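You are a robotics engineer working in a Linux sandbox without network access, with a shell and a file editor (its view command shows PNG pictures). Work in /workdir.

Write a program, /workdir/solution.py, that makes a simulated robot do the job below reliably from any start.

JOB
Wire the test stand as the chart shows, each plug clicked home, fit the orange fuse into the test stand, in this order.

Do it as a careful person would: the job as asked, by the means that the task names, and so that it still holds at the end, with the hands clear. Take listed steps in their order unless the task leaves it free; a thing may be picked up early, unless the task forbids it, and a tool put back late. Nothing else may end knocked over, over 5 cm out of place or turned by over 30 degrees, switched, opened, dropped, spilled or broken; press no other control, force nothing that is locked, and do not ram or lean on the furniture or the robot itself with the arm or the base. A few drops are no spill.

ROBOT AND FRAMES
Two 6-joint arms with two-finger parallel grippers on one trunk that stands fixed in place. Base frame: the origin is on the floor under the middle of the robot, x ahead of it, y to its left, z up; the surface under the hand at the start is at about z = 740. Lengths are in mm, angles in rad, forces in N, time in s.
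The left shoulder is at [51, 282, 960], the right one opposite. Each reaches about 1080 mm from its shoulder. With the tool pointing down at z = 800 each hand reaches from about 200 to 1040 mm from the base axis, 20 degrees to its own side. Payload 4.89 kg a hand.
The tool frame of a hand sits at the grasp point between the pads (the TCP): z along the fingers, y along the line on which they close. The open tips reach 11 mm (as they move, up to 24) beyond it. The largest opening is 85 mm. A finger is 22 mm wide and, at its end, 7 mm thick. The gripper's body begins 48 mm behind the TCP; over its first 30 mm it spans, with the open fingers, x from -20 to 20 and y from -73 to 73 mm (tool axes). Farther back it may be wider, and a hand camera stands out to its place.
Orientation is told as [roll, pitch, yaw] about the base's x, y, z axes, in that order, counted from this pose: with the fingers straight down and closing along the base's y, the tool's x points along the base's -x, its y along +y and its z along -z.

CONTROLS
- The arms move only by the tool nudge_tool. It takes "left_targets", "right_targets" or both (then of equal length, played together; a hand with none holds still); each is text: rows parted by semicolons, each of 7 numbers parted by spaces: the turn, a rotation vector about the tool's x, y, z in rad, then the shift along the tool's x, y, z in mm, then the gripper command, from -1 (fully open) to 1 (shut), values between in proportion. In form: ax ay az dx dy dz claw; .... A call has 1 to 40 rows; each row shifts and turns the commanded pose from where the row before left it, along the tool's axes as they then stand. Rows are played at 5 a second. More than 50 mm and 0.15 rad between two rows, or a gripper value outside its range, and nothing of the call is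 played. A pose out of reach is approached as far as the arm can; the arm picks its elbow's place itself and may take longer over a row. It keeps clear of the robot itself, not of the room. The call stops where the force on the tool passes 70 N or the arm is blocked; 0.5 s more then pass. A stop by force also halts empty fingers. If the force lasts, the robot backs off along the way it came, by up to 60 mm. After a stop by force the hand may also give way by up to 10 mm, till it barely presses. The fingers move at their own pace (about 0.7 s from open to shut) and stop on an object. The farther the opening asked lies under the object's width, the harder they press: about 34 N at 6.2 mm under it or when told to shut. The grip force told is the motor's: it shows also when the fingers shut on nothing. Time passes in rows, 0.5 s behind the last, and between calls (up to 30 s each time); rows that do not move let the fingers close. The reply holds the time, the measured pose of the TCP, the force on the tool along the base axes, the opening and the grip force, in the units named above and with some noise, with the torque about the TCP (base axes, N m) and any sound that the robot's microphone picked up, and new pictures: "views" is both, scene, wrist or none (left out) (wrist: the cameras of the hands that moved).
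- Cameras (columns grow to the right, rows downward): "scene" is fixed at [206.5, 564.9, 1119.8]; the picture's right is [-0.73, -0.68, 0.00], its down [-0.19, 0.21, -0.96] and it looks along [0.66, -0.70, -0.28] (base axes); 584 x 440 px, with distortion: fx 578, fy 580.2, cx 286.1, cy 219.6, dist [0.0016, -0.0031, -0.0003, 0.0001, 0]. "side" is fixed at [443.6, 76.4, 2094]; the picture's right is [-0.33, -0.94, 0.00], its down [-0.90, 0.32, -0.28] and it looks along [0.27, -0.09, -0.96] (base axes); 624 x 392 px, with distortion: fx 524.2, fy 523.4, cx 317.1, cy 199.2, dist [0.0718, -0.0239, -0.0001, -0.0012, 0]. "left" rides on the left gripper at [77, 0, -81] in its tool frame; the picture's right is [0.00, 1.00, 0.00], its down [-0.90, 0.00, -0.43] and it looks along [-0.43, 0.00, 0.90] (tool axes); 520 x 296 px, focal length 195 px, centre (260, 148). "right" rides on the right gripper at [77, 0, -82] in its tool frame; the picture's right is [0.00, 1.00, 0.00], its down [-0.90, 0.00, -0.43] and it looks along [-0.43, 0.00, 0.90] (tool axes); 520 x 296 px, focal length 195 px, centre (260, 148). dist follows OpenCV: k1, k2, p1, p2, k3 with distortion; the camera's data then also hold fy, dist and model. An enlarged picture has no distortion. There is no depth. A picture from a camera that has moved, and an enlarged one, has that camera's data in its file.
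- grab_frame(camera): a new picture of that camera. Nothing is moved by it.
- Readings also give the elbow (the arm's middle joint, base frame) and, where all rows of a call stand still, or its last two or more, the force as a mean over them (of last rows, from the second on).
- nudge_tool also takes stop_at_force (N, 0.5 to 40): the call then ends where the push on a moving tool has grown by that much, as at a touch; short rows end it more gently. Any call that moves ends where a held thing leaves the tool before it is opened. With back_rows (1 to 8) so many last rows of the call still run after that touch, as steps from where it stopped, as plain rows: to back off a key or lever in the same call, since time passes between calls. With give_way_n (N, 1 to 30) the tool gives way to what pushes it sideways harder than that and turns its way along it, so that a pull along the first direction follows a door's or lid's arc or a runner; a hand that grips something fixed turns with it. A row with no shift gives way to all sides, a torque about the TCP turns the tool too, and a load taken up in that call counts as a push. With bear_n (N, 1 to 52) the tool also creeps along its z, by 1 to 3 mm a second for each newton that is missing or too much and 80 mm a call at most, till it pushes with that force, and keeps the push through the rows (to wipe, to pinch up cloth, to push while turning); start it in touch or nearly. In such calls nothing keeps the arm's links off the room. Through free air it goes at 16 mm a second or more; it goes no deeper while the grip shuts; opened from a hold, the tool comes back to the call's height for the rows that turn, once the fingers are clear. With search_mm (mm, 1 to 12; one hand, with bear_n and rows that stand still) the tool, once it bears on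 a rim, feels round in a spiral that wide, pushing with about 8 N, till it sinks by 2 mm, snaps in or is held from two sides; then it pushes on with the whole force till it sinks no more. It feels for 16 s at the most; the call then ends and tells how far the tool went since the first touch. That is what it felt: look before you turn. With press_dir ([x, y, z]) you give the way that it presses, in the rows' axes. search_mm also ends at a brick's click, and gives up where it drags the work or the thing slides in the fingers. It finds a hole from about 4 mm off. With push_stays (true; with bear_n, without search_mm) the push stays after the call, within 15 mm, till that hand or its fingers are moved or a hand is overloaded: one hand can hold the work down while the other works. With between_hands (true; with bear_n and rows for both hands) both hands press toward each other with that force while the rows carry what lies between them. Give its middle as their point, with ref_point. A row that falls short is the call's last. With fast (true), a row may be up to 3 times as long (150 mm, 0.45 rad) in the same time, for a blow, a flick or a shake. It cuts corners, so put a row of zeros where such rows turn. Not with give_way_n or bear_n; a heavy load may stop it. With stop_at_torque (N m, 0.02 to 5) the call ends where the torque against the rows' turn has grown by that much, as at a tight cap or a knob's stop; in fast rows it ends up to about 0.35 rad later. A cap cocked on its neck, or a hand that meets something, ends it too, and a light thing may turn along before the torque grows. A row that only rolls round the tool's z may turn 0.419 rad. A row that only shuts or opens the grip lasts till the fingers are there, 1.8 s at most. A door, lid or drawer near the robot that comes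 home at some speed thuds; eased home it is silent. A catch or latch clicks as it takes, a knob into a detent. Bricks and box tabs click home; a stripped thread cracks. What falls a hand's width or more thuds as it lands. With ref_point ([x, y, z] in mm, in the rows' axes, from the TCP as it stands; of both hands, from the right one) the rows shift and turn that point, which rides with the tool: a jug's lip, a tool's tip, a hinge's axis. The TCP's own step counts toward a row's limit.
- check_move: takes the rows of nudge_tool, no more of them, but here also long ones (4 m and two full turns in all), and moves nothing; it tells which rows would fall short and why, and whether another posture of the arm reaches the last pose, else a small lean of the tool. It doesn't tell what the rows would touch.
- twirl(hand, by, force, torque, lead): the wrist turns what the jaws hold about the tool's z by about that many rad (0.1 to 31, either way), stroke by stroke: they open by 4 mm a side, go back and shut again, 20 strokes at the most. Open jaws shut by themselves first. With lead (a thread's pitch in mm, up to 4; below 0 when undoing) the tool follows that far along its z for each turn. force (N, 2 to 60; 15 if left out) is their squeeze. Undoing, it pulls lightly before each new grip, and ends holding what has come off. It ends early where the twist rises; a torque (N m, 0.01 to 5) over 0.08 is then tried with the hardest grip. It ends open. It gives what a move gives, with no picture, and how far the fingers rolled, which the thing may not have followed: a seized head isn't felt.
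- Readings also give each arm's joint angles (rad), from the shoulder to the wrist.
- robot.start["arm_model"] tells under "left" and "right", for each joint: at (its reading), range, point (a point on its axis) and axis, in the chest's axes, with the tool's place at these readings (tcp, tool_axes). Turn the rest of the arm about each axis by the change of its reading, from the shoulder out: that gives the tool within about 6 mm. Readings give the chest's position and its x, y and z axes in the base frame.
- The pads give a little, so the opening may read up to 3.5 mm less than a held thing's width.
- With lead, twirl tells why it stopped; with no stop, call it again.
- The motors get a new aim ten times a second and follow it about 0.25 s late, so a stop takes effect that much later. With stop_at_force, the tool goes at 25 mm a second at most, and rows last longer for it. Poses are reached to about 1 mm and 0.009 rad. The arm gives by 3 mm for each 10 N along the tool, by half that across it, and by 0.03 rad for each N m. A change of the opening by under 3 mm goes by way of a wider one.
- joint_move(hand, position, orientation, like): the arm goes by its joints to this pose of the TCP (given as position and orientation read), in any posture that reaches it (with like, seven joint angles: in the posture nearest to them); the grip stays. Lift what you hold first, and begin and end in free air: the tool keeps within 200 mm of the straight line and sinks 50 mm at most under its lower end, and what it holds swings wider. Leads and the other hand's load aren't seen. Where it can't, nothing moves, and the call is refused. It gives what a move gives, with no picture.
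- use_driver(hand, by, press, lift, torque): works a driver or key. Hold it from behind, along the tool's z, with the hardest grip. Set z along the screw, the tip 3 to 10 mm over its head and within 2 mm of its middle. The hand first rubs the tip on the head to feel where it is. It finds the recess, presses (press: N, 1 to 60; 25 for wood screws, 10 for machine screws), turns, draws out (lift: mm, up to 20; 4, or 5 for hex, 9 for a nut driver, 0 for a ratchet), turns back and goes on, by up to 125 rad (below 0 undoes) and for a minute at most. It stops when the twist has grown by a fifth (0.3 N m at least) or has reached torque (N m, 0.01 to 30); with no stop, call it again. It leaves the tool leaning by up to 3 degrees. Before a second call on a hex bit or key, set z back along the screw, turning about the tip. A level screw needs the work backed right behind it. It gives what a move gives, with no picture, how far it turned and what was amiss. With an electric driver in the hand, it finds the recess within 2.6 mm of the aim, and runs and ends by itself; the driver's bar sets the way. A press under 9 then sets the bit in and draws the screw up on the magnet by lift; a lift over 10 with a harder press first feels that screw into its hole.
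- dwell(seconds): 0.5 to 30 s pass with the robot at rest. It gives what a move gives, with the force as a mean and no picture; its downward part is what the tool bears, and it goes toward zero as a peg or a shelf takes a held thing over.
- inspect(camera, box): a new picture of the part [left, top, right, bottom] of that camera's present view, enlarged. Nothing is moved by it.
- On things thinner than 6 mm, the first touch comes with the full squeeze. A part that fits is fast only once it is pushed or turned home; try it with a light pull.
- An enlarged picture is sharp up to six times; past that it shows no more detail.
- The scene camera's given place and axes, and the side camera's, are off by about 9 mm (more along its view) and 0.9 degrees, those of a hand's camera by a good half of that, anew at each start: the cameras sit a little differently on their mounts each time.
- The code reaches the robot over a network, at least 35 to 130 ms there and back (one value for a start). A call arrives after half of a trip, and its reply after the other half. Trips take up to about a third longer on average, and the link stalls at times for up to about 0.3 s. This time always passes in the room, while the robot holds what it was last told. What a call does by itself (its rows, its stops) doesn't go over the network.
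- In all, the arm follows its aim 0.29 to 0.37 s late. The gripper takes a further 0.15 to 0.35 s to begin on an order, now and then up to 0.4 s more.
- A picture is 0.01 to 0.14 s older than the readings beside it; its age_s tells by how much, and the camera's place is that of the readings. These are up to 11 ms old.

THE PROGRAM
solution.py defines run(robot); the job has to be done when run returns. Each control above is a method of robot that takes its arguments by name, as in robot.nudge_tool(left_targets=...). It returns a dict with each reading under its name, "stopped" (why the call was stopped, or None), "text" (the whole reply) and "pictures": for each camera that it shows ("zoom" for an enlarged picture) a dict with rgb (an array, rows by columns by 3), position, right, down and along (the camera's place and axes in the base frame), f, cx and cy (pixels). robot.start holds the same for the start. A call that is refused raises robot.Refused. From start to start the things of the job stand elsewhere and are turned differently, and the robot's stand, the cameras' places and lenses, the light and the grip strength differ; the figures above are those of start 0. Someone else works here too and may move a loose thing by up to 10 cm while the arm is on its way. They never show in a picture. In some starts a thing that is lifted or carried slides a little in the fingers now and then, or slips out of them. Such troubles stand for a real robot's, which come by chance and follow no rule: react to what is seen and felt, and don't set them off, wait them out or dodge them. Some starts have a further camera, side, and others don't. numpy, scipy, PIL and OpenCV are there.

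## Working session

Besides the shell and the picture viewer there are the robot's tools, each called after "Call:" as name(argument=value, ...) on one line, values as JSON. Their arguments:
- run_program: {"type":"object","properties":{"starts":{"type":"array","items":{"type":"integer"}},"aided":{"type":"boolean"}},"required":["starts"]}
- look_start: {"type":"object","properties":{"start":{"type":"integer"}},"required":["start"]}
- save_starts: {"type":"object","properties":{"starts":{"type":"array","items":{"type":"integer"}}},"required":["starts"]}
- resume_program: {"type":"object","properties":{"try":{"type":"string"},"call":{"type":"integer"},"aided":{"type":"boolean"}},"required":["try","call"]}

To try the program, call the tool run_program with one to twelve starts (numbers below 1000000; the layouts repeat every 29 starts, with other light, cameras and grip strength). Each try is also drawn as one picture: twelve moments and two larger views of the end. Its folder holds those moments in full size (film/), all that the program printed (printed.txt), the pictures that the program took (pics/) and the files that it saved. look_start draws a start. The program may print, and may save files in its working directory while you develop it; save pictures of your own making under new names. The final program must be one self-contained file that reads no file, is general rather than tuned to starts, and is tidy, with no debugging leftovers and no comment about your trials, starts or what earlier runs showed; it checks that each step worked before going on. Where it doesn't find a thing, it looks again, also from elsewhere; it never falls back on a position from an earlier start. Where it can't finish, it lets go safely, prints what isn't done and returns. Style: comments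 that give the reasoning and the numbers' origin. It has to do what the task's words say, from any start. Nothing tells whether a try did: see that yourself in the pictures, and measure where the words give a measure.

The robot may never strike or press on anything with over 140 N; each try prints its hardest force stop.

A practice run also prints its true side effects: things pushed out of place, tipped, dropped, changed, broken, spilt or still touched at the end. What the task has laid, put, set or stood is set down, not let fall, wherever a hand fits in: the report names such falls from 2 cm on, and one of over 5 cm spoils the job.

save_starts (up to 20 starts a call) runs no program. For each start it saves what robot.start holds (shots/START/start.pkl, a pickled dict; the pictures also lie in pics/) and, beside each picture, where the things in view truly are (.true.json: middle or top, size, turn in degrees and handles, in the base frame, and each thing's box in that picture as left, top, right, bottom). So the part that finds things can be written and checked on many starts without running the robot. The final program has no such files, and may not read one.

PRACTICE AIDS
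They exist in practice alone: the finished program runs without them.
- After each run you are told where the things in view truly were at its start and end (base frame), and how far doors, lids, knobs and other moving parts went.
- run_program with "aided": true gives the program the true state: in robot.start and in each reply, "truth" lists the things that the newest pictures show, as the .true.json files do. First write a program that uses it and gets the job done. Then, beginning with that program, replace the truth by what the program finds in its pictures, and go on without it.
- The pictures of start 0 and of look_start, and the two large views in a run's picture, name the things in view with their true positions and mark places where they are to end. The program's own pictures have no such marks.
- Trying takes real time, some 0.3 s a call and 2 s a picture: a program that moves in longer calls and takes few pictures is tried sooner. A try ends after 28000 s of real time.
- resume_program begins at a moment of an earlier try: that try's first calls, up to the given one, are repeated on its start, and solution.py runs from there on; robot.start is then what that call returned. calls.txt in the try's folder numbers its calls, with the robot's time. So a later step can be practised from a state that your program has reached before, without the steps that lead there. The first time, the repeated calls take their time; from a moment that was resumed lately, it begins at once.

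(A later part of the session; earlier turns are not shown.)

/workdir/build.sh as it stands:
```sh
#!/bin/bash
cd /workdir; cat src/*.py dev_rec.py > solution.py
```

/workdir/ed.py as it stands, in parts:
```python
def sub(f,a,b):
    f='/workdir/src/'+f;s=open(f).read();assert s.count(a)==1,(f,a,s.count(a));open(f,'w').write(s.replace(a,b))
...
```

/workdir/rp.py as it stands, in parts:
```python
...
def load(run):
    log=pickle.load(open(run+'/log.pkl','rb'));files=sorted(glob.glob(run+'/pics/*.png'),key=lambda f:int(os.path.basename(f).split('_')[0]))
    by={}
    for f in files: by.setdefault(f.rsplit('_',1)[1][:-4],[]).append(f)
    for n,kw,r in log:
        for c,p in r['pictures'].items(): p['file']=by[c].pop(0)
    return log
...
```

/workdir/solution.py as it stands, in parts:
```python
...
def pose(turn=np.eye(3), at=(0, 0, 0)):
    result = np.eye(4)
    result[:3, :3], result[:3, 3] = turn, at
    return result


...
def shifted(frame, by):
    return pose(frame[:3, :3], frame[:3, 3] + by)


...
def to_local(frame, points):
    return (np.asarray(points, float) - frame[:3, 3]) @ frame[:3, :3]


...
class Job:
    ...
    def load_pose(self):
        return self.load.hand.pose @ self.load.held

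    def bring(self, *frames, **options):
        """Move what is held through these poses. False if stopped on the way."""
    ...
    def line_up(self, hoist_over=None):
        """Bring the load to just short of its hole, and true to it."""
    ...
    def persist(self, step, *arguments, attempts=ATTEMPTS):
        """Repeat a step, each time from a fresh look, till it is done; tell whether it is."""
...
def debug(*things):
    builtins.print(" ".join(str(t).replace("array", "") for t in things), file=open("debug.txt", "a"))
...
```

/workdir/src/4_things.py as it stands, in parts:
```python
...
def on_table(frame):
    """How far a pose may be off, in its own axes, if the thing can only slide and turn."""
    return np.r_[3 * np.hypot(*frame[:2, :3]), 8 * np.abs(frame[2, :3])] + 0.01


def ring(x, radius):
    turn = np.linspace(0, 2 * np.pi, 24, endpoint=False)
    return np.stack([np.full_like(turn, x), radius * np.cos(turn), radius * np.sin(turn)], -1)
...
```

```bash
cd /workdir && sed -n 270,510p src/6_job.py
```

```text
                                 (170, 280))
            if middle is not None:
                self.last_seen[Fuse.colour] = middle
                return self.examine(self.nearer_hand(middle), Fuse(), pose(at=middle))[0]
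        raise Setback("the orange fuse was not found")

    def examine(self, hand, thing, rough):
        """The thing's exact pose and the loose points round it, from three close views."""
        middle = rough[:3, 3]
        x, y, _ = self.on_stand(rough)
        aside = 60 * np.sign(y) * (x > -10)         # beside the stand, look past it
        aside += (0, 35, -35)[self.setbacks % 3]    # after a setback, from elsewhere
        views = []
        for back, side in ((50, 75), (150, 0), (50, -75)):
            self.view_from(hand, middle, (-back, side + aside, 210))
            views.append(self.look(hand, middle, 2.4))
        if isinstance(thing, Plug):
            heights = self.table + thing.rest_height + np.array([0, 5, 10, 16, 24, 33])
            guesses = sorted(detect(thing, views, self.solids(), middle, (55, 55), heights),
                             key=lambda frame: np.linalg.norm(frame[:2, 3] - middle[:2]))[:1]
        else:
            middle = locate_fuse(views, self.stand, middle, (55, 55))
            guesses = [] if middle is None else orient_fuse(views, middle)
        if not guesses:
            raise Setback(f"the {thing.name} is no longer where it was seen")
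        frame, quality = measure(thing, views, guesses, self.table)
        debug("examine", thing.name, self.tell(frame), round(quality, 2), self.error(thing, frame))
        if quality < 0.45:
            raise Setback(f"the {thing.name} was not seen clearly")
        return frame, obstacles(thing, frame, views, self.solids(), self.table)

    def free_spots(self, wanted):
        """The four best spots of bare table near one that is given in the stand frame."""
        wanted = to_world(self.stand, wanted)
        view = self.survey(wanted)
        cells = grid(wanted[0] + np.arange(-150, 150.0), wanted[1] + np.arange(-220, 220.0),
                     [self.table])[:, :, 0]
        bare = view.sample(masked_share(view, "table", self.solids()), cells) > 0.4
        room = cv2.distanceTransform(np.pad(bare, 1).astype(np.uint8), cv2.DIST_L2, 5)[1:-1, 1:-1]
        cells, room = cells[::15, ::15].reshape(-1, 3), room[::15, ::15].ravel()
        cost = np.linalg.norm(cells - wanted, axis=1) - 5 * np.minimum(room, 55)
        return cells[np.argsort(cost)[:4]]

    def free_places(self, thing, wanted):
        """Poses on such spots from which the thing could be fitted."""
        places = [lying(thing, spot, self.yaw + yaw)
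                  for spot in self.free_spots(wanted) for yaw in thing.handy_yaws]
        places = [place for place in places if self.able_hands(thing, place)]
        if not places:
            raise Setback(f"there is no room to lay down the {thing.name}")
        return places

    # -- Handling --
    def take(self, hand, thing, frame, grip, slack=3.0):
        """Grip the thing, after a last look in case it has been moved meanwhile.

        The fingers may stop short, or close on something thinner, by slack.
        """
        hand.width = grip.opening
        self.bad_grips.append(frame @ grip.tool)        # till it has held
        self.travel(hand, backed_off(frame @ grip.tool))
        seen, quality = fit(thing, [self.look(hand, frame[:3, 3], 3.5)], frame, on_table(frame))
        debug("hover", self.tell(seen), round(quality, 2))
        if quality < 0.4 or np.linalg.norm(seen[:3, 3] - frame[:3, 3]) > 3:
            raise Setback(f"the {thing.name} has moved")
        tool = seen @ grip.tool
        if hand.move(backed_off(tool, 14), step=5, stop_at_force=8):
            hand.move(tool, step=3, stop_at_force=5, rest=1)
        debug("down", to_local(tool, hand.pose[:3, 3]), bool(hand.stopped), hand.force)
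        if np.linalg.norm(hand.pose[:3, 3] - tool[:3, 3]) > min(slack, 5):
            hand.move(backed_off(tool))
            raise Setback(f"the fingers met something beside the {thing.name}")
        hand.grip(0)
        debug("grip", hand.opening, hand.force)
        if not max(thing.width - slack, 8) < hand.opening < grip.span + 3:
            self.let_go(hand, grip.opening)
            raise Setback(f"the fingers did not close on the {thing.name} alone")
        self.bad_grips.pop()
        # The pads have centred the thing and squared it to themselves.
        held = np.linalg.inv(hand.pose) @ seen
        across = np.array([0.0, np.copysign(1, held[1, 1]), 0.0])
        ahead = unit(held[:3, 0] * (1, 0, 1))
        held = pose(np.array([ahead, across, np.cross(ahead, across)]).T, held[:3, 3] * (1, 0, 1))
        self.load = Load(hand, thing, held, seen)

    def take_to_move(self, hand, thing, rough, places):
        """Grip the thing any way that serves to lay it on one of the places; tell which."""
        frame, loose = self.examine(hand, thing, rough)
        resting, grips = settled(thing, frame, self.table), moving_grips(thing)
        standing = isinstance(thing, Fuse) and resting[2, 2] < 0.5
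        if standing:
            grips = turning_grips(thing)
            places = places + [place @ offset([0, 0, 0, 180, 0, 0]) for place in places]
        plan = self.plan(hand, thing, resting, grips, places, loose, -np.inf)
        if plan is None and standing and self.tip_over(hand, thing, frame, loose):
            raise Setback(f"the {thing.name} had to be tipped onto a face first")
        x, y, z = self.on_stand(resting)
        if (plan is None or plan.score < -6) and -65 < x < 0 and abs(y) < 250 and z < 25:
            self.rake(hand, thing, frame)
            raise Setback(f"the {thing.name} had to be drawn off the stand first")
        if plan is None:
            return None
        debug("aside", hand.name, round(plan.score, 1), tool_angles(plan.grip.tool), plan.grip.tool[:3, 3], round(plan.grip.opening), self.tell(plan.goal))
        tool = np.linalg.inv(frame) @ resting @ plan.grip.tool
        self.take(hand, thing, frame, plan.grip._replace(tool=tool), slack=9)
        self.load = Load(hand, thing, np.linalg.inv(plan.grip.tool), resting)
        return plan.goal

    def grip_fitted(self, hand, thing, frame):
        """Grip a thing that is in its socket or holder."""
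        plug = self.filled.pop(thing.socket, None)      # it is not in its own way
        try:
            plan = self.plan(hand, thing, frame, fitting_grips(thing), [frame])
            if plan is None:
                raise Setback(f"the fingers have no room round the {thing.name}")
            self.take(hand, thing, frame, plan.grip)
        finally:
            if plug and not self.load:
                self.filled[plug.socket] = plug

    def rake(self, hand, thing, frame):
        """Draw a thing off the stand's face with shut fingers: behind it, or else on top of it."""
        spot = level(self.yaw, (*frame[:2, 3], self.table + thing.rest_height))
        outward = -55 * self.stand[:3, 0]
        plan = self.plan(hand, thing, spot, raking_grips(thing), [shifted(spot, outward)])
        if plan is None:
            raise Setback(f"the fingers can't get at the {thing.name}")
        tool = spot @ plan.grip.tool
        above = shifted(tool, 15 * UP)
        hand.width = 0
        self.travel(hand, backed_off(above))
        if hand.move(above, step=5, stop_at_force=6):
            on_top = not hand.move(tool, step=2, stop_at_force=3)
            press = dict(bear_n=5, press_dir=list(-UP @ hand.pose[:3, :3])) if on_top else {}
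            debug("rake", tool_angles(plan.grip.tool), plan.grip.tool[:3, 3], on_top, hand.pose[2, 3] - tool[2, 3])
            hand.shift(outward, step=3, **press or dict(stop_at_force=10))
            debug("raked", hand.stopped, hand.force)
        hand.move(backed_off(hand.pose), step=20)

    def tip_over(self, hand, fuse, frame, loose):
        """Push a standing fuse at its top, from the freer side. False if neither has room."""
        top = (*frame[:2, 3], to_world(frame, fuse.whole)[:, 2].max())
        push = pose(at=(24, 0, 0))      # 9 mm to reach a blade, 9 till it tips, and some to spare
        spots = [level(heading(side * frame[:3, 2]), top) for side in (1, -1)]
        plans = [self.plan(hand, fuse, spot, tipping_grips(), [spot @ push], loose, -np.inf)
                 for spot in spots]
        if not any(plans):
            return False
        plan = max(filter(None, plans), key=lambda plan: plan.score)
        tool = plan.goal @ np.linalg.inv(push) @ plan.grip.tool
        self.bad_grips.append(tool)     # should it still stand, the next push is another
        hand.width = 0
        self.travel(hand, backed_off(tool))
        debug("tip", self.tell(plan.goal), tool_angles(plan.grip.tool), round(plan.score, 1))
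        if hand.move(tool, step=4, stop_at_force=5):
            hand.move(plan.goal @ plan.grip.tool, step=2, stop_at_force=5)
        hand.move(backed_off(hand.pose), step=20)
        return True

    def let_go(self, hand, opening):
        self.load = None
        hand.grip(opening)
        hand.move(backed_off(hand.pose), step=20)

    def load_pose(self):
        return self.load.hand.pose @ self.load.held

    def bring(self, *frames, **options):
        """Move what is held through these poses. False if stopped on the way."""
        hand, thing, held, _ = self.load
        arrived = hand.move(*(frame @ np.linalg.inv(held) for frame in frames), **options)
        if hand.opening < 5 or "left the tool" in (hand.stopped or ""):
            debug("stopped", hand.stopped, hand.opening, self.tell(self.load_pose()))
            self.last_seen[thing.colour] = self.load_pose()[:3, 3]
            self.let_go(hand, thing.width + LET_GO)
            raise Setback(f"the {thing.name} slipped out of the fingers")
        return arrived

    def hoist_spot(self, hand, plug):
        """Bare table on the hand's own side, from where a lead can be laid toward its socket."""
        y = np.clip(SOCKETS[plug.socket] + 280 * hand.side, -300, 330)
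        return self.free_spots((-130, y, 0))[0]

    def carry(self, goal, hoist_over=None):
        """Lift the load clear and take it over the goal."""
        if isinstance(self.load.thing, Fuse):
            return self.carry_fuse(goal)
        hand, plug, held, _ = self.load
        start = backed_off(hand.pose, 20) @ held
        off_face = shifted(start, self.stand[:3, 0] * min(0, -45 - self.on_stand(start)[0]))
        way = [start, self.over(off_face, CARRY), self.over(goal, CARRY)]
        if hoist_over is not None:
            # Hanging, a lead comes out from under the others and untwists. It hangs 70 mm
            # behind the held plug, and its other plug stays about where it touches the table.
            way.insert(2, pose(goal[:3, :3], hoist_over + 70 * goal[:3, 0] + HOIST * UP))
        # A free lead drags with under 1 N; it takes 9 N to pull out a plug or shift the stand.
        if not self.bring(*way, step=10, stop_at_force=4):
            self.caught.add(plug.colour)
            raise Setback(f"the {plug.colour} lead caught on something")

    def carry_fuse(self, goal):
        """Go no higher than the way needs, so that the fuse would not fall far."""
        hand, fuse, held, _ = self.load
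        start = backed_off(hand.pose, 20) @ held
        ends = [self.over(frame, 55) @ np.linalg.inv(held) for frame in (start, goal)]
        tools = ends[:1] + hand.way(*ends, step=20, turn=8)
        heights = [next((height for height in (70, 95, 120, 135)
                         if self.clearance(fuse, self.over(tool, height), fuse.width) > 20), 155)
                   for tool in tools]
        self.bring(start, *(self.over(tool, height) @ held for tool, height
                            in zip(tools, maximum_filter1d(heights, 3))), step=25)

    def set_down(self, goal):
        """Lower the load till it touches, and let go."""
        hand, thing = self.load.hand, self.load.thing
        self.bring(shifted(goal, 20 * UP), step=10)
        self.bring(shifted(goal, -3 * UP), step=2, stop_at_force=3)
        self.last_seen[thing.colour] = goal[:3, 3]
        self.let_go(hand, thing.width + LET_GO)

    def lay(self, goal, hoist_over=None):
        """Come down on a slope, so that a cable trails and doesn't buckle up into the hand."""
        colour = self.load.thing.colour
        run_up = 45 if colour in WIRING else 0
        self.carry(goal @ pose(at=(-run_up, 0, 0)), hoist_over)
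        self.set_down(goal)
        if hoist_over is not None:
            self.last_seen[colour] = (goal[:3, 3] + hoist_over) / 2

    def line_up(self, hoist_over=None):
        """Bring the load to just short of its hole, and true to it."""
        home, pin = self.home(self.load.thing), self.load.thing.pin
        far, near = (home @ pose(at=(-pin - gap, 0, 0)) for gap in (14, 4))
        self.carry(far, hoist_over)
        self.bring(far, step=15)
        debug("far", self.robot.inspect(camera=self.load.hand.name, box=[208, 130, 312, 190]) and self.error(self.load.thing, self.load_pose()))
        # A move ends up to 1 mm off, which is all the play there is; the readings are better.
        for _ in range(4):
            arrived = self.bring(near, step=4, stop_at_force=6, rest=2)
            debug("ready", to_local(home, self.load_pose()[:3, 3]))
            if not arrived or np.linalg.norm(to_local(near, self.load_pose()[:3, 3])[1:]) < 0.35:
```

```bash
cd /workdir && cat src/1_model.py src/2_hand.py src/5_grips.py
```

```text
"""Wire the test stand as its chart shows, then fit the orange fuse.

The row of sockets serves as a target that fixes both the stand's place and the mounts of the
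hand cameras. Each plug, and last the fuse, is then measured from three sides, gripped where the
fingers are free and pushed in till it is heard to snap. A last look checks that it sits home.
What can't be gripped as it lies is first moved to where it can, and a lead that would get wound
round another is hoisted and laid anew. A step that fails is begun again from a fresh look.

Lengths are in mm, forces in N, angles in degrees unless rad is said. Poses are 4 x 4 matrices.
"""
from collections import namedtuple
from functools import lru_cache
from itertools import combinations, product

import cv2
import numpy as np
from scipy.ndimage import maximum_filter1d, uniform_filter
from scipy.optimize import least_squares
from scipy.spatial.transform import Rotation

# ---- The things, as measured in enlarged pictures ----------------------------------------------
# Stand frame: origin on the table under the middle of the socket face, x into the stand,
# y to the left, z up.
NOMINAL_TABLE = 740.0
SOCKETS = {"CHARGE": 203.0, "OUT": 161.0, "AUX": 103.0, "SERVO": 63.0,
           "POWER": 7.0, "SIGNAL": -35.0, "MOTOR": -77.0, "IN": -137.0}
SOCKET_Z = 42.1
HOLES = np.array([[0.0, y, SOCKET_Z] for y in SOCKETS.values()])
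HOLDER = np.array([46.2, 182.0, 100.0])      # middle of the slot's mouth; the slot runs along y
STAND_BOXES = [((-3, -235, 0), (122, 235, 16)),         # board
               ((0, 138, 16), (72, 226, 91)),           # battery
               ((38, 165, 91), (55, 199, 100)),         # fuse holder
               ((0, -163, 16), (90, 124, 70)),          # controller, driver, motor terminal
               ((25, -90, 70), (90, 20, 88)),           # cooling fins
               ((0, -230, 16), (120, -95, 85))]         # motor and its lever
CHART_BOXES = [((160, -300, 0), (400, 310, 100)),       # the chart leans back, behind the stand
               ((210, -300, 0), (400, 310, 290))]
# As printed on the chart, which adds: "Push each plug in till it clicks. The fuse goes in last."
WIRING = {"red": ("OUT", "POWER"), "blue": ("SERVO", "SIGNAL"), "yellow": ("MOTOR", "IN")}
UP = np.array([0.0, 0.0, 1.0])


class Setback(Exception):
    """A step did not work, but may if it is begun again with a fresh look."""


# ---- Geometry ----------------------------------------------------------------------------------
def pose(turn=np.eye(3), at=(0, 0, 0)):
    result = np.eye(4)
    result[:3, :3], result[:3, 3] = turn, at
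    return result


def offset(six):
    """The pose of a shift (mm) and a rotation vector (degrees)."""
    return pose(Rotation.from_rotvec(np.array(six[3:], float), degrees=True).as_matrix(), six[:3])


def shifted(frame, by):
    return pose(frame[:3, :3], frame[:3, 3] + by)


def to_world(frame, points):
    return np.asarray(points, float) @ frame[:3, :3].T + frame[:3, 3]


def to_local(frame, points):
    return (np.asarray(points, float) - frame[:3, 3]) @ frame[:3, :3]


def unit(vector):
    return vector / np.linalg.norm(vector, axis=-1, keepdims=True)


def wrap(angle):
    return (angle + 180.0) % 360.0 - 180.0


def heading(vector):
    return np.degrees(np.arctan2(vector[1], vector[0]))


def level(yaw, at=(0, 0, 0)):
    return offset([*at, 0, 0, yaw])


FINGERS_DOWN = np.diag([-1.0, 1.0, -1.0])


def tool_pose(at, yaw=0.0, tilt=0.0, roll=0.0):
    """A hand pose. With tilt > 0 the fingers point away from the camera's side, toward yaw."""
    turn = Rotation.from_euler("xyz", [roll, -tilt, yaw], degrees=True).as_matrix()
    return pose(turn @ FINGERS_DOWN, at)


def tool_angles(frame):
    roll, pitch, yaw = Rotation.from_matrix(frame[:3, :3] @ FINGERS_DOWN).as_euler("xyz", True)
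    return np.array([yaw, -pitch, roll])


def grid(*axes):
    return np.stack(np.meshgrid(*axes, indexing="ij"), -1)


def corners(low, high):
    return np.array(list(product(*zip(low, high))), float)


def box_distance(points, low, high):
    """Distance of points from a box along its worst axis; below 0 inside."""
    return np.maximum(np.subtract(low, points), points - np.asarray(high)).max(-1)


# ---- Pictures ----------------------------------------------------------------------------------
PICTURE = np.array([520.0, 296.0])
AIM_ABOVE = 14.0             # targets go this far above the optical axis, clear of the fingers
TABLE_GREEN = np.array([0.69, 1.0, 0.85])       # the table's colour under white light
# Hue, its tolerance, and the saturation half-way between the table's and the thing's own.
# Orange has a wide band: shade and glare both turn it toward yellow, which begins at 46.
COLOURS = {"red": (2, 12, 0.55), "orange": (27, 13, 0.4), "yellow": (52, 12, 0.55),
           "blue": (215, 15, 0.55), "pink": (345, 12, 0.22), "table": (150, 35, 0.17)}
ORANGE_ON_WOOD = (23, 9, 0.58)      # stricter, since the stand's board has nearly that hue


def white_balance(rgb):
    """Channel gains that take out a camera's colour cast, from a picture with much table."""
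    red, green, blue = np.moveaxis(np.asarray(rgb, float), -1, 0)
    table = (red + blue < 1.7 * green) & (green > 25)       # the table has 1.54, any grey 2
    return TABLE_GREEN / np.median(rgb[table] / green[table, None], axis=0)


class View:
    """A picture with its camera. `told` is the camera pose as given, `frame` the corrected one."""

    def __init__(self, picture, fix=np.eye(4), gains=1.0):
        axes = Rotation.from_matrix(np.array([picture[k] for k in ("right", "down", "along")]).T)
        self.told = pose(axes.as_matrix(), picture["position"])
        self.frame = self.told @ fix
        self.f = picture["f"]
        self.centre = np.array([picture["cx"], picture["cy"]]) - 0.5    # pixel middles are whole
        self.rgb = (picture["rgb"] * gains).astype(np.float32)
        self.grey = self.rgb.mean(-1)
        self.board = 0.0                        # 1 where the stand's board is, once that is known

    def share(self, colour):
        """For each pixel, from 0 to 1, how surely it has this colour, in light or shade."""
        smooth = cv2.GaussianBlur(self.rgb, (0, 0), 0.8)
        hue, saturation, value = cv2.split(cv2.cvtColor(smooth, cv2.COLOR_RGB2HSV))
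        saturation *= value / (value + 3)           # near black, colour is only grain

        def likeness(middle, tolerance, least):
            return (np.clip(0.5 + (tolerance - np.abs(wrap(hue - middle))) / 6, 0, 1)
                    * np.clip(0.5 + 2.5 * (saturation / least - 1), 0, 1))

        if colour == "orange":
            return np.where(self.board, likeness(*ORANGE_ON_WOOD), likeness(*COLOURS[colour]))
        return likeness(*COLOURS[colour])

    def project(self, points, frame=None):
        local = to_local(self.frame if frame is None else frame, points)
        return self.centre + self.f * local[..., :2] / np.maximum(local[..., 2:], 1.0)

    def onto_level(self, pixels, z):
        """Where the rays of these pixels meet the height z."""
        flat = (pixels - self.centre) / self.f
        rays = np.concatenate([flat, np.ones_like(flat[..., :1])], -1) @ self.frame[:3, :3].T
        return self.frame[:3, 3] + rays * (z - self.frame[2, 3]) / rays[..., 2:]

    def scale(self, point):
        """Pixels per mm at a point."""
        return self.f / to_local(self.frame, point)[2]

    def sample(self, image, points, outside=0.0):
        return sample(image, self.project(points), outside)


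def sample(image, pixels, outside=0.0):
    maps = pixels.reshape(pixels.shape[0], -1, 2).astype(np.float32)
    values = cv2.remap(image, maps, None, cv2.INTER_LINEAR, borderValue=(outside,) * 3)
    return values.reshape(pixels.shape[:-1] + image.shape[2:])


# ---- An arm with its hand and camera -----------------------------------------------------------
WIDEST = 85.0
TRAVEL = 140.0               # TCP height at which fingers and camera clear the 100 mm stand
MAX_ROWS = 40
SETTLE = 4                   # still rows until the arm has stopped creeping, before a picture


class Hand:
    def __init__(self, robot, name):
        self.robot, self.name = robot, name
        self.side = 1 if name == "left" else -1
        self.width = WIDEST                     # the opening asked for
        self.snapped = False                    # heard since this was last cleared
        self.read(robot.start)
        self.fix = np.eye(4)                    # told camera pose -> true one
        self.gains = white_balance(robot.start["pictures"][name]["rgb"])
        view = View(robot.start["pictures"][name])
        self.mount = np.linalg.inv(self.pose) @ view.told
        self.f = view.f
        self.measure_arm(robot.start["arm_model"][name], robot.start["chest position"])

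    def measure_arm(self, model, chest):
        """Link lengths of this arm, whose shoulder, elbow and first wrist axes are parallel."""
        base, shoulder, _, elbow, wrist1, wrist2, wrist3 = np.array(model["point"]) + chest
        across, toward = np.array(model["axis"][1]), np.array(model["axis"][5])
        self.base = base
        self.long_arm = sum(np.linalg.norm(np.cross(link, across))
                            for link in (elbow - shoulder, wrist1 - elbow))
        self.sideways = (wrist2 - base) @ across
        self.wrist_link = abs((wrist3 - wrist2) @ toward)
        self.tool_link = abs((np.add(model["tcp"], chest) - wrist2) @ np.array(model["axis"][6]))
        self.spin_limit = np.degrees(model["range"][6][1])

    def read(self, reply):
        roll, pitch, yaw = np.degrees(reply[self.name + "_orientation"])
        self.pose = tool_pose(reply[self.name + "_position"], yaw, -pitch, roll)
        self.force = np.array(reply[self.name + "_ft_force"], float)
        self.opening = reply[self.name + "_opening"]
        self.stopped = reply["stopped"] or ("out of reach" in reply["text"] and "out of reach")
        self.snapped |= any(line.startswith("heard") and ("snap" in line or "click" in line)
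                            for line in reply["text"].splitlines())

    def posture(self, frame):
        """For a tool pose: mm of reach to spare, the last joint's angle, the first wrist joint."""
        wrist = frame[:3, 3] - self.tool_link * frame[:3, 2] - self.base
        pan = np.arctan2(wrist[1], wrist[0]) - np.arcsin(self.sideways / np.hypot(*wrist[:2]))
        across = np.array([-np.sin(pan), np.cos(pan), 0.0])
        link = unit(np.cross(frame[:3, 2], across))
        first = wrist - self.wrist_link * link - self.sideways * across
        spin = np.degrees(np.arctan2(-frame[:3, 1] @ link, -frame[:3, 0] @ link))
        return self.long_arm - np.linalg.norm(first), spin, self.base + first

    def angles(self, frame):
        """Yaw, tilt and roll, with the yaw unwrapped so that a turn keeps off the joint's stop."""
        angles, spin = tool_angles(frame), self.posture(frame)[1]
        angles[0] = spin + wrap(angles[0] - spin)
        return angles

    def within_reach(self, frame):
        """The pose, drawn in toward the shoulder as far as the arm needs."""
        inward = unit((self.base - frame[:3, 3]) * (1, 1, 0))
        return shifted(frame, inward * max(0.0, 4 - self.posture(frame)[0]))

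    def way(self, start, goal, step, turn):
        """Evenly spaced tool poses after start, up to the goal."""
        first, final = (np.r_[frame[:3, 3], self.angles(frame)] for frame in (start, goal))
        change = final - first
        count = max(1, np.linalg.norm(change[:3]) / step, np.abs(change[3:]).sum() / turn)
        return [self.within_reach(tool_pose(state[:3], *state[3:]))
                for state in np.linspace(first, final, int(np.ceil(count)) + 1)[1:]]

    def move(self, *waypoints, step=35.0, turn=8.4, rest=0, **options):
        """Go through the waypoints, reckoned from the measured pose. False if stopped."""
        poses = [self.pose]
        for goal in waypoints:
            poses += self.way(poses[-1], goal, step, turn)
        poses += poses[-1:] * rest
        rows = []
        for before, after in zip(poses, poses[1:]):
            change = np.linalg.inv(before) @ after
            row = [*Rotation.from_matrix(change[:3, :3]).as_rotvec(), *change[:3, 3],
                   1.0 - 2.0 * self.width / WIDEST]
            rows.append(" ".join(f"{value:.5f}" for value in row))
        for first in range(0, len(rows), MAX_ROWS):
            targets = {self.name + "_targets": ";".join(rows[first:first + MAX_ROWS])}
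            self.read(self.robot.nudge_tool(**targets, **options))
            if self.stopped:
                return False
        return True

    def shift(self, by, **options):
        return self.move(shifted(self.pose, by), **options)

    def grip(self, width):
        self.width = width
        self.move(rest=1)

    def camera(self):
        return self.pose @ self.mount @ self.fix

    def look(self, target, zoom):
        """An enlarged picture round a point."""
        local = to_local(self.camera(), target)
        size = PICTURE / zoom
        middle = PICTURE / 2 + self.f * local[:2] / max(local[2], 1.0)
        corner = np.clip(middle - size / 2, 0, PICTURE - size)
        box = [int(v) for v in (*corner, *(corner + size))]
        reply = self.robot.inspect(camera=self.name, box=box)
        return View(reply["pictures"]["zoom"], self.fix, self.gains)

    def aim(self, camera_at, target, yaw=0.0, roll=0.0):
        """The tool pose that puts the camera at a place, with the target clear of the fingers."""
        ahead = to_local(level(yaw, camera_at), target)
        built_in = np.degrees(np.arcsin(-self.mount[0, 2]))
        tilt = np.degrees(np.arctan2(ahead[0], -ahead[2])) + AIM_ABOVE - built_in
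        frame = tool_pose((0, 0, 0), yaw, tilt, roll)
        return shifted(frame, camera_at - frame[:3, :3] @ self.mount[:3, 3])


# ---- Choosing a grip ---------------------------------------------------------------------------
HOVER = 60.0                 # from this far back the camera sees the thing past the fingers
# tool: the tool's pose in the thing's frame; span: the thing's width between the pads
Grip = namedtuple("Grip", "tool span opening cost")
Plan = namedtuple("Plan", "score grip goal")        # goal: the pose that the thing is taken to


def backed_off(tool, by=HOVER):
    return tool @ pose(at=(0, 0, -by))


def tip_length(opening):
    """The fingertips swing from 11 mm beyond the TCP when open to 24.2 mm when shut."""
    return 24.2 - 13.2 * (opening / WIDEST) ** 2.7


def hand_boxes(opening, tip):
    """Pads, knuckles, linkage in three steps, wrist, camera with its way in; in the tool frame."""
    half = opening / 2
    return [((-11, -half - 7.5, -90), (11, half + 7.5, tip)),
            ((-11, -half - 15, -90), (11, half + 15, tip - 9)),
            ((-20, -half - 33, -90), (20, half + 33, tip - 38)),
            ((-20, -half / 2 - 47, -90), (20, half / 2 + 47, -28)),
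            ((-20, -66, -90), (20, 66, -40)),
            ((-45, -45, -330), (45, 45, -78)),
            ((45, -22, -120 - HOVER), (105, 22, -76))]


@lru_cache
def hand_edges(opening, tip):
    """Points 5 mm apart on the edges of the hand's boxes."""
    points = []
    for low, high in hand_boxes(opening, tip):
        for a, b in combinations(corners(low, high), 2):
            if np.count_nonzero(a != b) == 1:
                points.append(np.linspace(a, b, int(np.linalg.norm(b - a) / 5) + 2))
    return np.vstack(points)


def make_grip(thing, heading_frame, tilt, along, dip, opening, cost):
    """The fingertips' middle is `along` the hand's heading, their lowest corner `dip` down."""
    tips = heading_frame @ tool_pose((along, 0, 11 * abs(np.sin(np.radians(tilt))) - dip), 0, tilt)
    span = np.ptp(to_local(heading_frame, thing.whole)[:, 1])
    return Grip(tips @ pose(at=(0, 0, -tip_length(thing.width))), span, opening, cost)


def fitting_grips(thing):
    """Grips with which the thing can be pushed home. Costs are in mm of clearance."""
    if isinstance(thing, Plug):
        # Leaning back keeps the hand off the stand and gains reach, but shortens the hold.
        return [make_grip(thing, level(0), tilt, along, dip, opening,
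                          0.1 * abs(tilt - 15) - 0.3 * along + 0.2 * (26 - opening)
                          + 0.8 * (5.5 - dip))
                for tilt, along, dip, opening
                in product((5, 10, 15, 20, 25, 30), (0, -2.5, -5), (5.5, 4), (26, 22, 18.5))]
    # The fuse lies flat and has to stand, so the hand leans one way to take it and the other
    # way to fit it. Its lowest corner stays near the cap, to keep the fingers above the holder.
    return [make_grip(thing, level(180), -tilt, 5 - 11 * np.cos(np.radians(tilt)), 3.9, opening,
                      0.2 * abs(tilt - 42) + 0.2 * (44 - opening))
            for tilt, opening in product((38, 42, 46), (44, 39, 35))]


def turning_grips(fuse):
    """Grips that turn a fuse from standing to lying: the fitting ones, from either end."""
    return [grip._replace(tool=offset([0, 0, 0, face, 0, 0]) @ level(turn) @ grip.tool)
            for grip, face, turn in product(fitting_grips(fuse), (0, 180), (0, 180))]


def hold_depth(thing, tool):
    """How far inside its pad's edges the thing touches, on the worse side."""
    x, y, z = to_local(tool, thing.body).T
    depth = np.minimum(11 - np.abs(x), tip_length(thing.width) - z)
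    return min(depth[side * y > (side * y).max() - 1].max() for side in (-1, 1))


def moving_grips(thing):
    """Grips that are only good for laying the thing elsewhere."""
    grips = []
    for turn in thing.grip_turns:
        across = to_local(level(turn), thing.whole)[:, 1]
        heading_frame = level(turn) @ pose(at=(0, (across.min() + across.max()) / 2, 0))
        slant = 2 * abs(np.sin(np.radians(2 * turn))) + abs(np.sin(np.radians(turn)))
        for tilt, along, higher, gap in product((0, 15, -15, 28, 42), thing.grip_shifts, (0, 2, 4),
                                                (13, 6)):
            # A leaning finger holds near its lowest corner, so that is brought toward the middle.
            grip = make_grip(thing, heading_frame, tilt, along + 0.15 * tilt,
                             thing.rest_height - 1 - higher, np.ptp(across) + gap,
                             slant + 0.04 * abs(tilt) + 0.27 * abs(along) + 0.2 * (13 - gap))
            depth = hold_depth(thing, grip.tool)
            if depth > 1.4:
                grips.append(grip._replace(cost=grip.cost + max(0.0, 5.5 - depth)))
    return grips


def raking_grips(thing):
    """Shut fingers that lean back, their lowest corner as far beyond the thing as may be."""
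    grips = []
    for tilt, turn, beyond, aside in product((20, 35, 50), (0, 90, -90),
                                             np.arange(-4, thing.width / 2 + 9, 3),
                                             np.linspace(-0.4, 0.4, 5) * thing.width):
        corner = offset([beyond, aside, 2.5 - thing.rest_height, 0, -tilt, 0])
        tool = corner @ tool_pose((7.5 if turn else 11, 0, tip_length(0)), turn)
        cost = 0.03 * tilt + 0.03 * abs(turn) + 0.3 * abs(aside) - 0.4 * beyond
        grips.append(Grip(tool, 0, 0, cost))
    return grips


def tipping_grips():
    """Shut fingers 5 mm short of a standing fuse and 8 mm below its top, to push it along x."""
    return [Grip(tool_pose((-21 if turn % 180 == 0 else -17, aside, -8), turn, tilt)
                 @ pose(at=(0, 0, -tip_length(0))), 0, 0, 0.05 * abs(tilt) + 0.1 * abs(aside))
            for turn, tilt, aside in product((0, 90, 180, 270), (0, 20, -20), (0, 10, -10))]


def hand_distance(thing, tool, opening, points):
    """How far each point is from the hand; below 0 inside it."""
    local = to_local(tool, points)
    return np.min([box_distance(local, *box)
                   for box in hand_boxes(opening, tip_length(thing.width))], axis=0)
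```

```bash
cd /workdir && cat ed.py && python3 - <<'E'
from ed import *
sub('4_things.py','''    """How far a pose may be off, in its own axes, if the thing can only slide and turn."""
    return np.r_[3 * np.hypot(*frame[:2, :3]), 8 * np.abs(frame[2, :3])] + 0.01
''','''    """How far a pose may be off, in its own axes, if the thing can only slide and turn."""
    if np.abs(frame[2, :3]).max() < 0.99:       # it leans on something, which one view can't follow
        return 0.2, 0.2, 0.2, 1, 1, 1
    upright = np.abs(frame[2, :3]) > 0.7
    return np.r_[np.where(upright, 0.01, 3), np.where(upright, 8, 0.01)]
''')
E
cat rpl.py | head -60; timeout 550 python3 rpl.py runs/030_start110 400 hover examine SETBACK 2>&1 | tail -40
```

```text
def sub(f,a,b):
    f='/workdir/src/'+f;s=open(f).read();assert s.count(a)==1,(f,a,s.count(a));open(f,'w').write(s.replace(a,b))
def cut(f,a,b,new):
    "replace from the start of a up to the start of b"
    f='/workdir/src/'+f;s=open(f).read();assert s.count(a)==1,(f,a,s.count(a));i=s.index(a);j=s.index(b,i+1) if b else len(s);open(f,'w').write(s[:i]+new+s[j:])
import sys,re
from rp import *
code=source()
code=re.sub(r'debug\("far", .*', 'self.robot.inspect(camera=self.load.hand.name, box=[208, 130, 312, 190])', code)
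def debug(*a):
    if a[0] in sys.argv[3:]: print(R.i,*a)
    if R.i>int(sys.argv[2]): raise End(R.i)
exec(code)
def _tell(self, frame):
    local = np.linalg.inv(self.stand) @ frame
    return local[:3, 3].round(1), Rotation.from_matrix(local[:3, :3]).as_euler("ZYX", True).round(1)
Job.tell=_tell;Job.error=lambda *a:None
R=Replay(sys.argv[1])
try: run(R)
except End as e: print('end',e)
52 examine orange fuse (array([ 77.3, 280.2,   9.7]), array([-125.2,    0.6,  -22. ])) 0.88 None
66 examine red plug (array([-104.5,  135.5,    6.5]), array([102.,   0.,   0.])) 0.86 None
68 hover (array([-104.4,  135.6,    6.5]), array([102.5,   0. ,   0. ])) 0.88
87 examine red plug (array([-150.5,  198.9,    8.9]), array([-30.9,  10.7,   0.1])) 0.86 None
89 hover (array([-150.4,  199.2,    8.8]), array([-31. ,  10.6,   0.1])) 0.88
111 examine red plug (array([-115.7,  296.7,    6.5]), array([63.8,  0. , -0. ])) 0.85 None
113 hover (array([-115.8,  296.8,    6.5]), array([64.,  0., -0.])) 0.85
140 examine blue plug (array([-81.3, 295.3,   6.5]), array([90.5,  0. , -0. ])) 0.86 None
142 hover (array([-81.3, 295. ,   6.5]), array([90.9,  0. , -0. ])) 0.83
162 examine blue plug (array([-156.3,   -1.5,    8.1]), array([-21.4,  -5.8,  -0. ])) 0.91 None
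164 hover (array([-156.4,   -1.4,    8.1]), array([-21.5,  -5.8,  -0. ])) 0.87
189 examine blue plug (array([-196.5,  207.7,    6.5]), array([98.5,  0. ,  0. ])) 0.92 None
191 hover (array([-196.4,  207.9,    6.5]), array([98.8,  0. ,  0. ])) 0.87
221 examine yellow plug (array([ -99.6, -195.4,    6.5]), array([123.6,   0. ,   0. ])) 0.89 None
223 hover (array([ -99.7, -195.3,    6.5]), array([123.5,   0. ,   0. ])) 0.87
245 examine yellow plug (array([ -32.1, -136.2,    6.5]), array([5.3, 0. , 0. ])) 0.9 None
247 hover (array([ -32.2, -136.1,    6.5]), array([ 5.5, -0. ,  0. ])) 0.9
289 examine orange fuse (array([ 77.3, 280.3,  10. ]), array([-125.2,    0.6,  -22.1])) 0.86 None
297 examine orange fuse (array([ 77.3, 280.2,  10.1]), array([-125.2,    0.7,  -22. ])) 0.9 None
299 hover (array([ 77.1, 280.4,   9.3]), array([-124.1,    0.9,  -18.3])) 0.83
Not done: the orange fuse is not fitted.
end 301
```

```bash
cd /workdir && cat dev_rec.py && cat standup.txt && cat sm.sh
```

```text
import pickle, time
np.set_printoptions(precision=2,suppress=True,linewidth=160)
import builtins
def print(*a,**k):
    if not str(a[0]).startswith("Setback"): builtins.print(*a,**k)
def debug(*things):
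    builtins.print(" ".join(str(t).replace("array", "") for t in things), file=open("debug.txt", "a"))
def _tell(self, frame):
    local = np.linalg.inv(self.stand) @ frame
    return local[:3, 3].round(1), Rotation.from_matrix(local[:3, :3]).as_euler("ZYX", True).round(1)
def _error(self, thing, frame):
    truth = [t["centre"] for t in self.robot.truth or [] if t["name"].startswith(thing.colour) and "lead" not in t["name"]]
    centre = to_world(frame, ((thing.nose + (-25 if isinstance(thing, Plug) else -11)) / 2, 0, 0))
    return min((centre - t for t in truth), key=np.linalg.norm).round(1) if truth else None
Job.tell=_tell;Job.error=_error
class Recorder:
    def __init__(s,robot):
        s.r=robot;s.Refused=robot.Refused;s.start=robot.start;s.log=[('start',{},s.strip(robot.start))];s.truth=robot.start.get('truth')
    def strip(s,r):
        r=dict(r);r['pictures']={c:{k:v for k,v in p.items() if k!='rgb'} for c,p in r.get('pictures',{}).items()};return r
    def __getattr__(s,n):
        def f(**kw):
            r=getattr(s.r,n)(**kw);s.log.append((n,kw,s.strip(r)));s.truth=r.get('truth',s.truth);return r
        return f
    def save(s): pickle.dump(s.log,open('log.pkl','wb'))
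_run=run
def run(robot):
    rec=Recorder(robot);t=time.time()
    try:_run(rec)
    finally:
        rec.save();print('real',round(time.time()-t),'cpu',round(time.process_time()))
def snapshot(job):
    d={k:v for k,v in job.__dict__.items() if k not in('robot','hands','left','right','active','load','filled')}
    d['_filled']={k:p.colour for k,p in job.filled.items()};d['_active']=job.active and job.active.name
    d['_hands']={h.name:{k:v for k,v in h.__dict__.items() if k!='robot'} for h in job.hands}
    import copy;return copy.deepcopy(d)
def restore(robot,d):
    job=Job.__new__(Job);job.robot=robot;job.load=None;d=dict(d);hs=d.pop('_hands')
    for n,hd in hs.items():
        h=Hand.__new__(Hand);h.__dict__.update(hd);h.robot=robot;h.read(robot.start);setattr(job,n,h)
    job.hands=(job.left,job.right);a=d.pop('_active');job.active=a and getattr(job,a)
    job.filled={k:Plug(c,k) for k,c in d.pop('_filled').items()};job.__dict__.update(d);return job
SNAPS=[]
def _wrap(name):
    f=getattr(Job,name)
    def g(self,*a):
        if self.load is None:
            SNAPS.append((len(self.robot.log)-1,name,a if name=='plug_in' else (),snapshot(self)));debug('STEP',len(self.robot.log)-1,name,*(a if name=='plug_in' else ()))
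            pickle.dump(SNAPS,open('snaps.pkl','wb'))
        return f(self,*a)
    setattr(Job,name,g)
for _n in('plug_in','fit_fuse','clear_fuse'): _wrap(_n)

def _stand_up(self, x, y, z, yaw0):
    fuse=Fuse(); rough=self.find_fuse(); hand=self.left
    frame, loose=self.examine(hand,fuse,rough)
    grips=[g._replace(tool=level(turn)@pose(at=(0,0,1))@g.tool, opening=48) for g in fitting_grips(fuse) for turn in (90,270)]
    goals=[self.stand@level(yaw0+d,(x,y,z+14.7))@offset([0,0,0,s,0,0]) for d in (0,30,-30,60,-60,90) for s in (90,-90)]
    plan=self.plan(hand,fuse,frame,grips,goals,least_room=-np.inf)
    if plan is None: debug("SETBACK no plan to stand up"); return True
    self.take(hand,fuse,frame,plan.grip,slack=9); self.load=Load(hand,fuse,np.linalg.inv(plan.grip.tool),frame)
    self.lay(plan.goal); debug("STOOD",self.tell(plan.goal)); return True
def _back(self):
    self.set_aside(Fuse(), self.find_fuse()); return True
def _do(self):
    self.persist(self.get_bearings)
    rng=np.random.default_rng(int(self.stand[1,3]*10)%1000)
    self.persist(_back,self)
    for spot in ((-78,533,0),(-150,420,0),(17,180,91),(-60,270,0),(45,95,70)):
        self.persist(_stand_up,self,*spot,rng.uniform(0,360),attempts=2)
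        ok=self.persist(_back,self,attempts=7); debug("RESULT",spot,ok)
        if not ok: break
Job.do=_do
#!/bin/bash
# summary of a batch
for d in /workdir/runs/$1_start*; do echo "== ${d##*_}: $(grep -h 'gap orange' $d/debug.txt | tail -1 | cut -c17-) $(grep -h 'Not done' $d/printed.txt | tr '\n' ' ')"; grep SETBACK $d/debug.txt | cut -c9-140 | sort | uniq -c; done
```

```bash
cd /workdir && cat > probe.txt <<'E'

_push=Job.push_home
def _probe(self):
    hand,thing=self.load.hand,self.load.thing
    home=self.home(thing)
    for y,z in [(0,z) for z in (0,1,-1,2,-2,3,-3,4,-4,5,-5,0)]+[(y,0) for y in (1,-1,2,-2,3,-3,0)]:
        for _ in range(2):
            self.bring(home@pose(at=(-thing.pin-4,y,z)),step=3,rest=2)
        self.bring(home@pose(at=(0,y,z)),step=1,stop_at_force=5)
        debug("probe",y,z,to_local(home,self.load_pose()[:3,3]),hand.force@home[:3,:3],hand.snapped)
        self.bring(shifted(self.load_pose(),-home[:3,0]*5),step=3)
    self.line_up()
    _push(self)
Job.push_home=_probe
def _do(self):
    self.persist(self.get_bearings)
    self.persist(self.fit_fuse,attempts=6)
Job.do=_do
E
./build.sh; cat probe.txt >> solution.py; python3 -m py_compile solution.py
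```

```text
(no output)
```

Call:
run_program(starts=[100,101,102,104], aided=true)

```text
start 100: the program ran to its end; ended at 486 s after 272 calls; force stops 0; side effects: none; picture: runs/032_start100/film.png
truly, at the start (base frame, mm): red patch lead middle [729.0, -229.0, 743.0]; red patch plug middle [740.0, -121.0, 746.0], turned 158.0 degrees; red patch plug middle [778.0, -132.0, 746.0], turned -11.0 degrees; blue patch lead middle [758.0, 141.0, 743.0]; blue patch plug middle [728.0, 247.0, 746.0], turned 11.0 degrees; blue patch plug middle [768.0, 251.0, 746.0], turned -177.0 degrees; yellow patch lead middle [704.0, -386.0, 743.0]; yellow patch plug middle [715.0, -278.0, 746.0], turned 146.0 degrees; yellow patch plug middle [754.0, -289.0, 746.0], turned 157.0 degrees; test stand middle [885.0, -106.0, 790.0], turned -89.0 degrees; orange fuse middle [676.0, 241.0, 745.0], turned 135.0 degrees
truly, at the end (base frame, mm): red patch lead middle [729.0, -229.0, 743.0]; red patch plug middle [740.0, -121.0, 746.0], turned 158.0 degrees; red patch plug middle [778.0, -132.0, 746.0], turned -11.0 degrees; blue patch lead middle [758.0, 141.0, 743.0]; blue patch plug middle [728.0, 247.0, 746.0], turned 11.0 degrees; blue patch plug middle [768.0, 251.0, 746.0], turned -177.0 degrees; yellow patch lead middle [704.0, -386.0, 743.0]; yellow patch plug middle [715.0, -278.0, 746.0], turned 146.0 degrees; yellow patch plug middle [754.0, -289.0, 746.0], turned 157.0 degrees; test stand middle [885.0, -106.0, 790.0], turned -89.0 degrees
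Not done: no plug is in the socket OUT.
Not done: no plug is in the socket POWER.
Not done: no plug is in the socket SERVO.
Not done: no plug is in the socket SIGNAL.
Not done: no plug is in the socket MOTOR.
Not done: no plug is in the socket IN.
real 661 cpu 21

start 101: the program ran to its end; ended at 720 s after 392 calls; force stops 0; side effects: none; picture: runs/032_start101/film.png
truly, at the start (base frame, mm): red patch lead middle [717.0, -145.0, 743.0]; red patch plug middle [727.0, -36.0, 746.0], turned 160.0 degrees; red patch plug middle [766.0, -47.0, 746.0], turned -11.0 degrees; blue patch lead middle [779.0, 210.0, 743.0]; blue patch plug middle [774.0, 321.0, 746.0], turned -2.0 degrees; blue patch plug middle [813.0, 316.0, 746.0], turned 170.0 degrees; yellow patch lead middle [757.0, -364.0, 743.0]; yellow patch plug middle [729.0, -259.0, 746.0], turned 166.0 degrees; yellow patch plug middle [769.0, -256.0, 746.0], turned 176.0 degrees; test stand middle [908.0, -96.0, 790.0], turned -93.0 degrees; orange fuse middle [632.0, 290.0, 745.0], turned -73.0 degrees
truly, at the end (base frame, mm): red patch lead middle [717.0, -145.0, 743.0]; red patch plug middle [727.0, -36.0, 746.0], turned 160.0 degrees; red patch plug middle [766.0, -47.0, 746.0], turned -11.0 degrees; blue patch lead middle [779.0, 210.0, 743.0]; blue patch plug middle [774.0, 321.0, 746.0], turned -2.0 degrees; blue patch plug middle [813.0, 316.0, 746.0], turned 170.0 degrees; yellow patch lead middle [757.0, -364.0, 743.0]; yellow patch plug middle [729.0, -259.0, 746.0], turned 166.0 degrees; yellow patch plug middle [769.0, -256.0, 746.0], turned 176.0 degrees; test stand middle [908.0, -96.0, 790.0], turned -93.0 degrees
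Not done: no plug is in the socket OUT.
Not done: no plug is in the socket POWER.
Not done: no plug is in the socket SERVO.
Not done: no plug is in the socket SIGNAL.
Not done: no plug is in the socket MOTOR.
Not done: no plug is in the socket IN.
real 932 cpu 28

start 102: the program ran to its end; ended at 290 s after 150 calls; force stops 0; side effects: none; picture: runs/032_start102/film.png
truly, at the start (base frame, mm): red patch lead middle [800.0, -145.0, 743.0]; red patch plug middle [766.0, -41.0, 746.0], turned -177.0 degrees; red patch plug middle [806.0, -36.0, 746.0], turned 12.0 degrees; blue patch lead middle [730.0, 218.0, 743.0]; blue patch plug middle [723.0, 329.0, 746.0], turned -1.0 degrees; blue patch plug middle [763.0, 324.0, 746.0], turned 171.0 degrees; yellow patch lead middle [840.0, -373.0, 743.0]; yellow patch plug middle [765.0, -294.0, 746.0], turned -170.0 degrees; yellow patch plug middle [799.0, -272.0, 746.0], turned -155.0 degrees; test stand middle [913.0, -59.0, 790.0], turned -91.0 degrees; orange fuse middle [817.0, 307.0, 745.0], turned -17.0 degrees
truly, at the end (base frame, mm): red patch lead middle [800.0, -145.0, 743.0]; red patch plug middle [766.0, -41.0, 746.0], turned -177.0 degrees; red patch plug middle [806.0, -36.0, 746.0], turned 12.0 degrees; blue patch lead middle [730.0, 218.0, 743.0]; blue patch plug middle [723.0, 329.0, 746.0], turned -1.0 degrees; blue patch plug middle [763.0, 324.0, 746.0], turned 171.0 degrees; yellow patch lead middle [840.0, -373.0, 743.0]; yellow patch plug middle [765.0, -294.0, 746.0], turned -170.0 degrees; yellow patch plug middle [799.0, -272.0, 746.0], turned -155.0 degrees; test stand middle [913.0, -59.0, 790.0], turned -91.0 degrees
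Not done: no plug is in the socket OUT.
Not done: no plug is in the socket POWER.
Not done: no plug is in the socket SERVO.
Not done: no plug is in the socket SIGNAL.
Not done: no plug is in the socket MOTOR.
Not done: no plug is in the socket IN.
real 371 cpu 14

start 104: the program ran to its end; ended at 473 s after 263 calls; force stops 0; side effects: none; picture: runs/032_start104/film.png
truly, at the start (base frame, mm): red patch lead middle [755.0, -213.0, 744.0]; red patch plug middle [715.0, -111.0, 746.0], turned -170.0 degrees; red patch plug middle [754.0, -103.0, 746.0], turned -169.0 degrees; blue patch lead middle [743.0, 133.0, 743.0]; blue patch plug middle [727.0, 243.0, 746.0], turned 4.0 degrees; blue patch plug middle [767.0, 241.0, 746.0], turned 176.0 degrees; yellow patch lead middle [734.0, -393.0, 743.0]; yellow patch plug middle [733.0, -284.0, 746.0], turned -14.0 degrees; yellow patch plug middle [803.0, -300.0, 746.0], turned 154.0 degrees; test stand middle [890.0, -121.0, 790.0], turned -89.0 degrees; orange fuse middle [723.0, 299.0, 745.0], turned 128.0 degrees
truly, at the end (base frame, mm): red patch lead middle [755.0, -213.0, 744.0]; red patch plug middle [715.0, -111.0, 746.0], turned -170.0 degrees; red patch plug middle [754.0, -103.0, 746.0], turned -169.0 degrees; blue patch lead middle [743.0, 133.0, 743.0]; blue patch plug middle [727.0, 243.0, 746.0], turned 4.0 degrees; blue patch plug middle [767.0, 241.0, 746.0], turned 176.0 degrees; yellow patch lead middle [734.0, -393.0, 743.0]; yellow patch plug middle [733.0, -284.0, 746.0], turned -14.0 degrees; yellow patch plug middle [803.0, -300.0, 746.0], turned 154.0 degrees; test stand middle [890.0, -121.0, 790.0], turned -89.0 degrees
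Not done: no plug is in the socket OUT.
Not done: no plug is in the socket POWER.
Not done: no plug is in the socket SERVO.
Not done: no plug is in the socket SIGNAL.
Not done: no plug is in the socket MOTOR.
Not done: no plug is in the socket IN.
real 643 cpu 21
```

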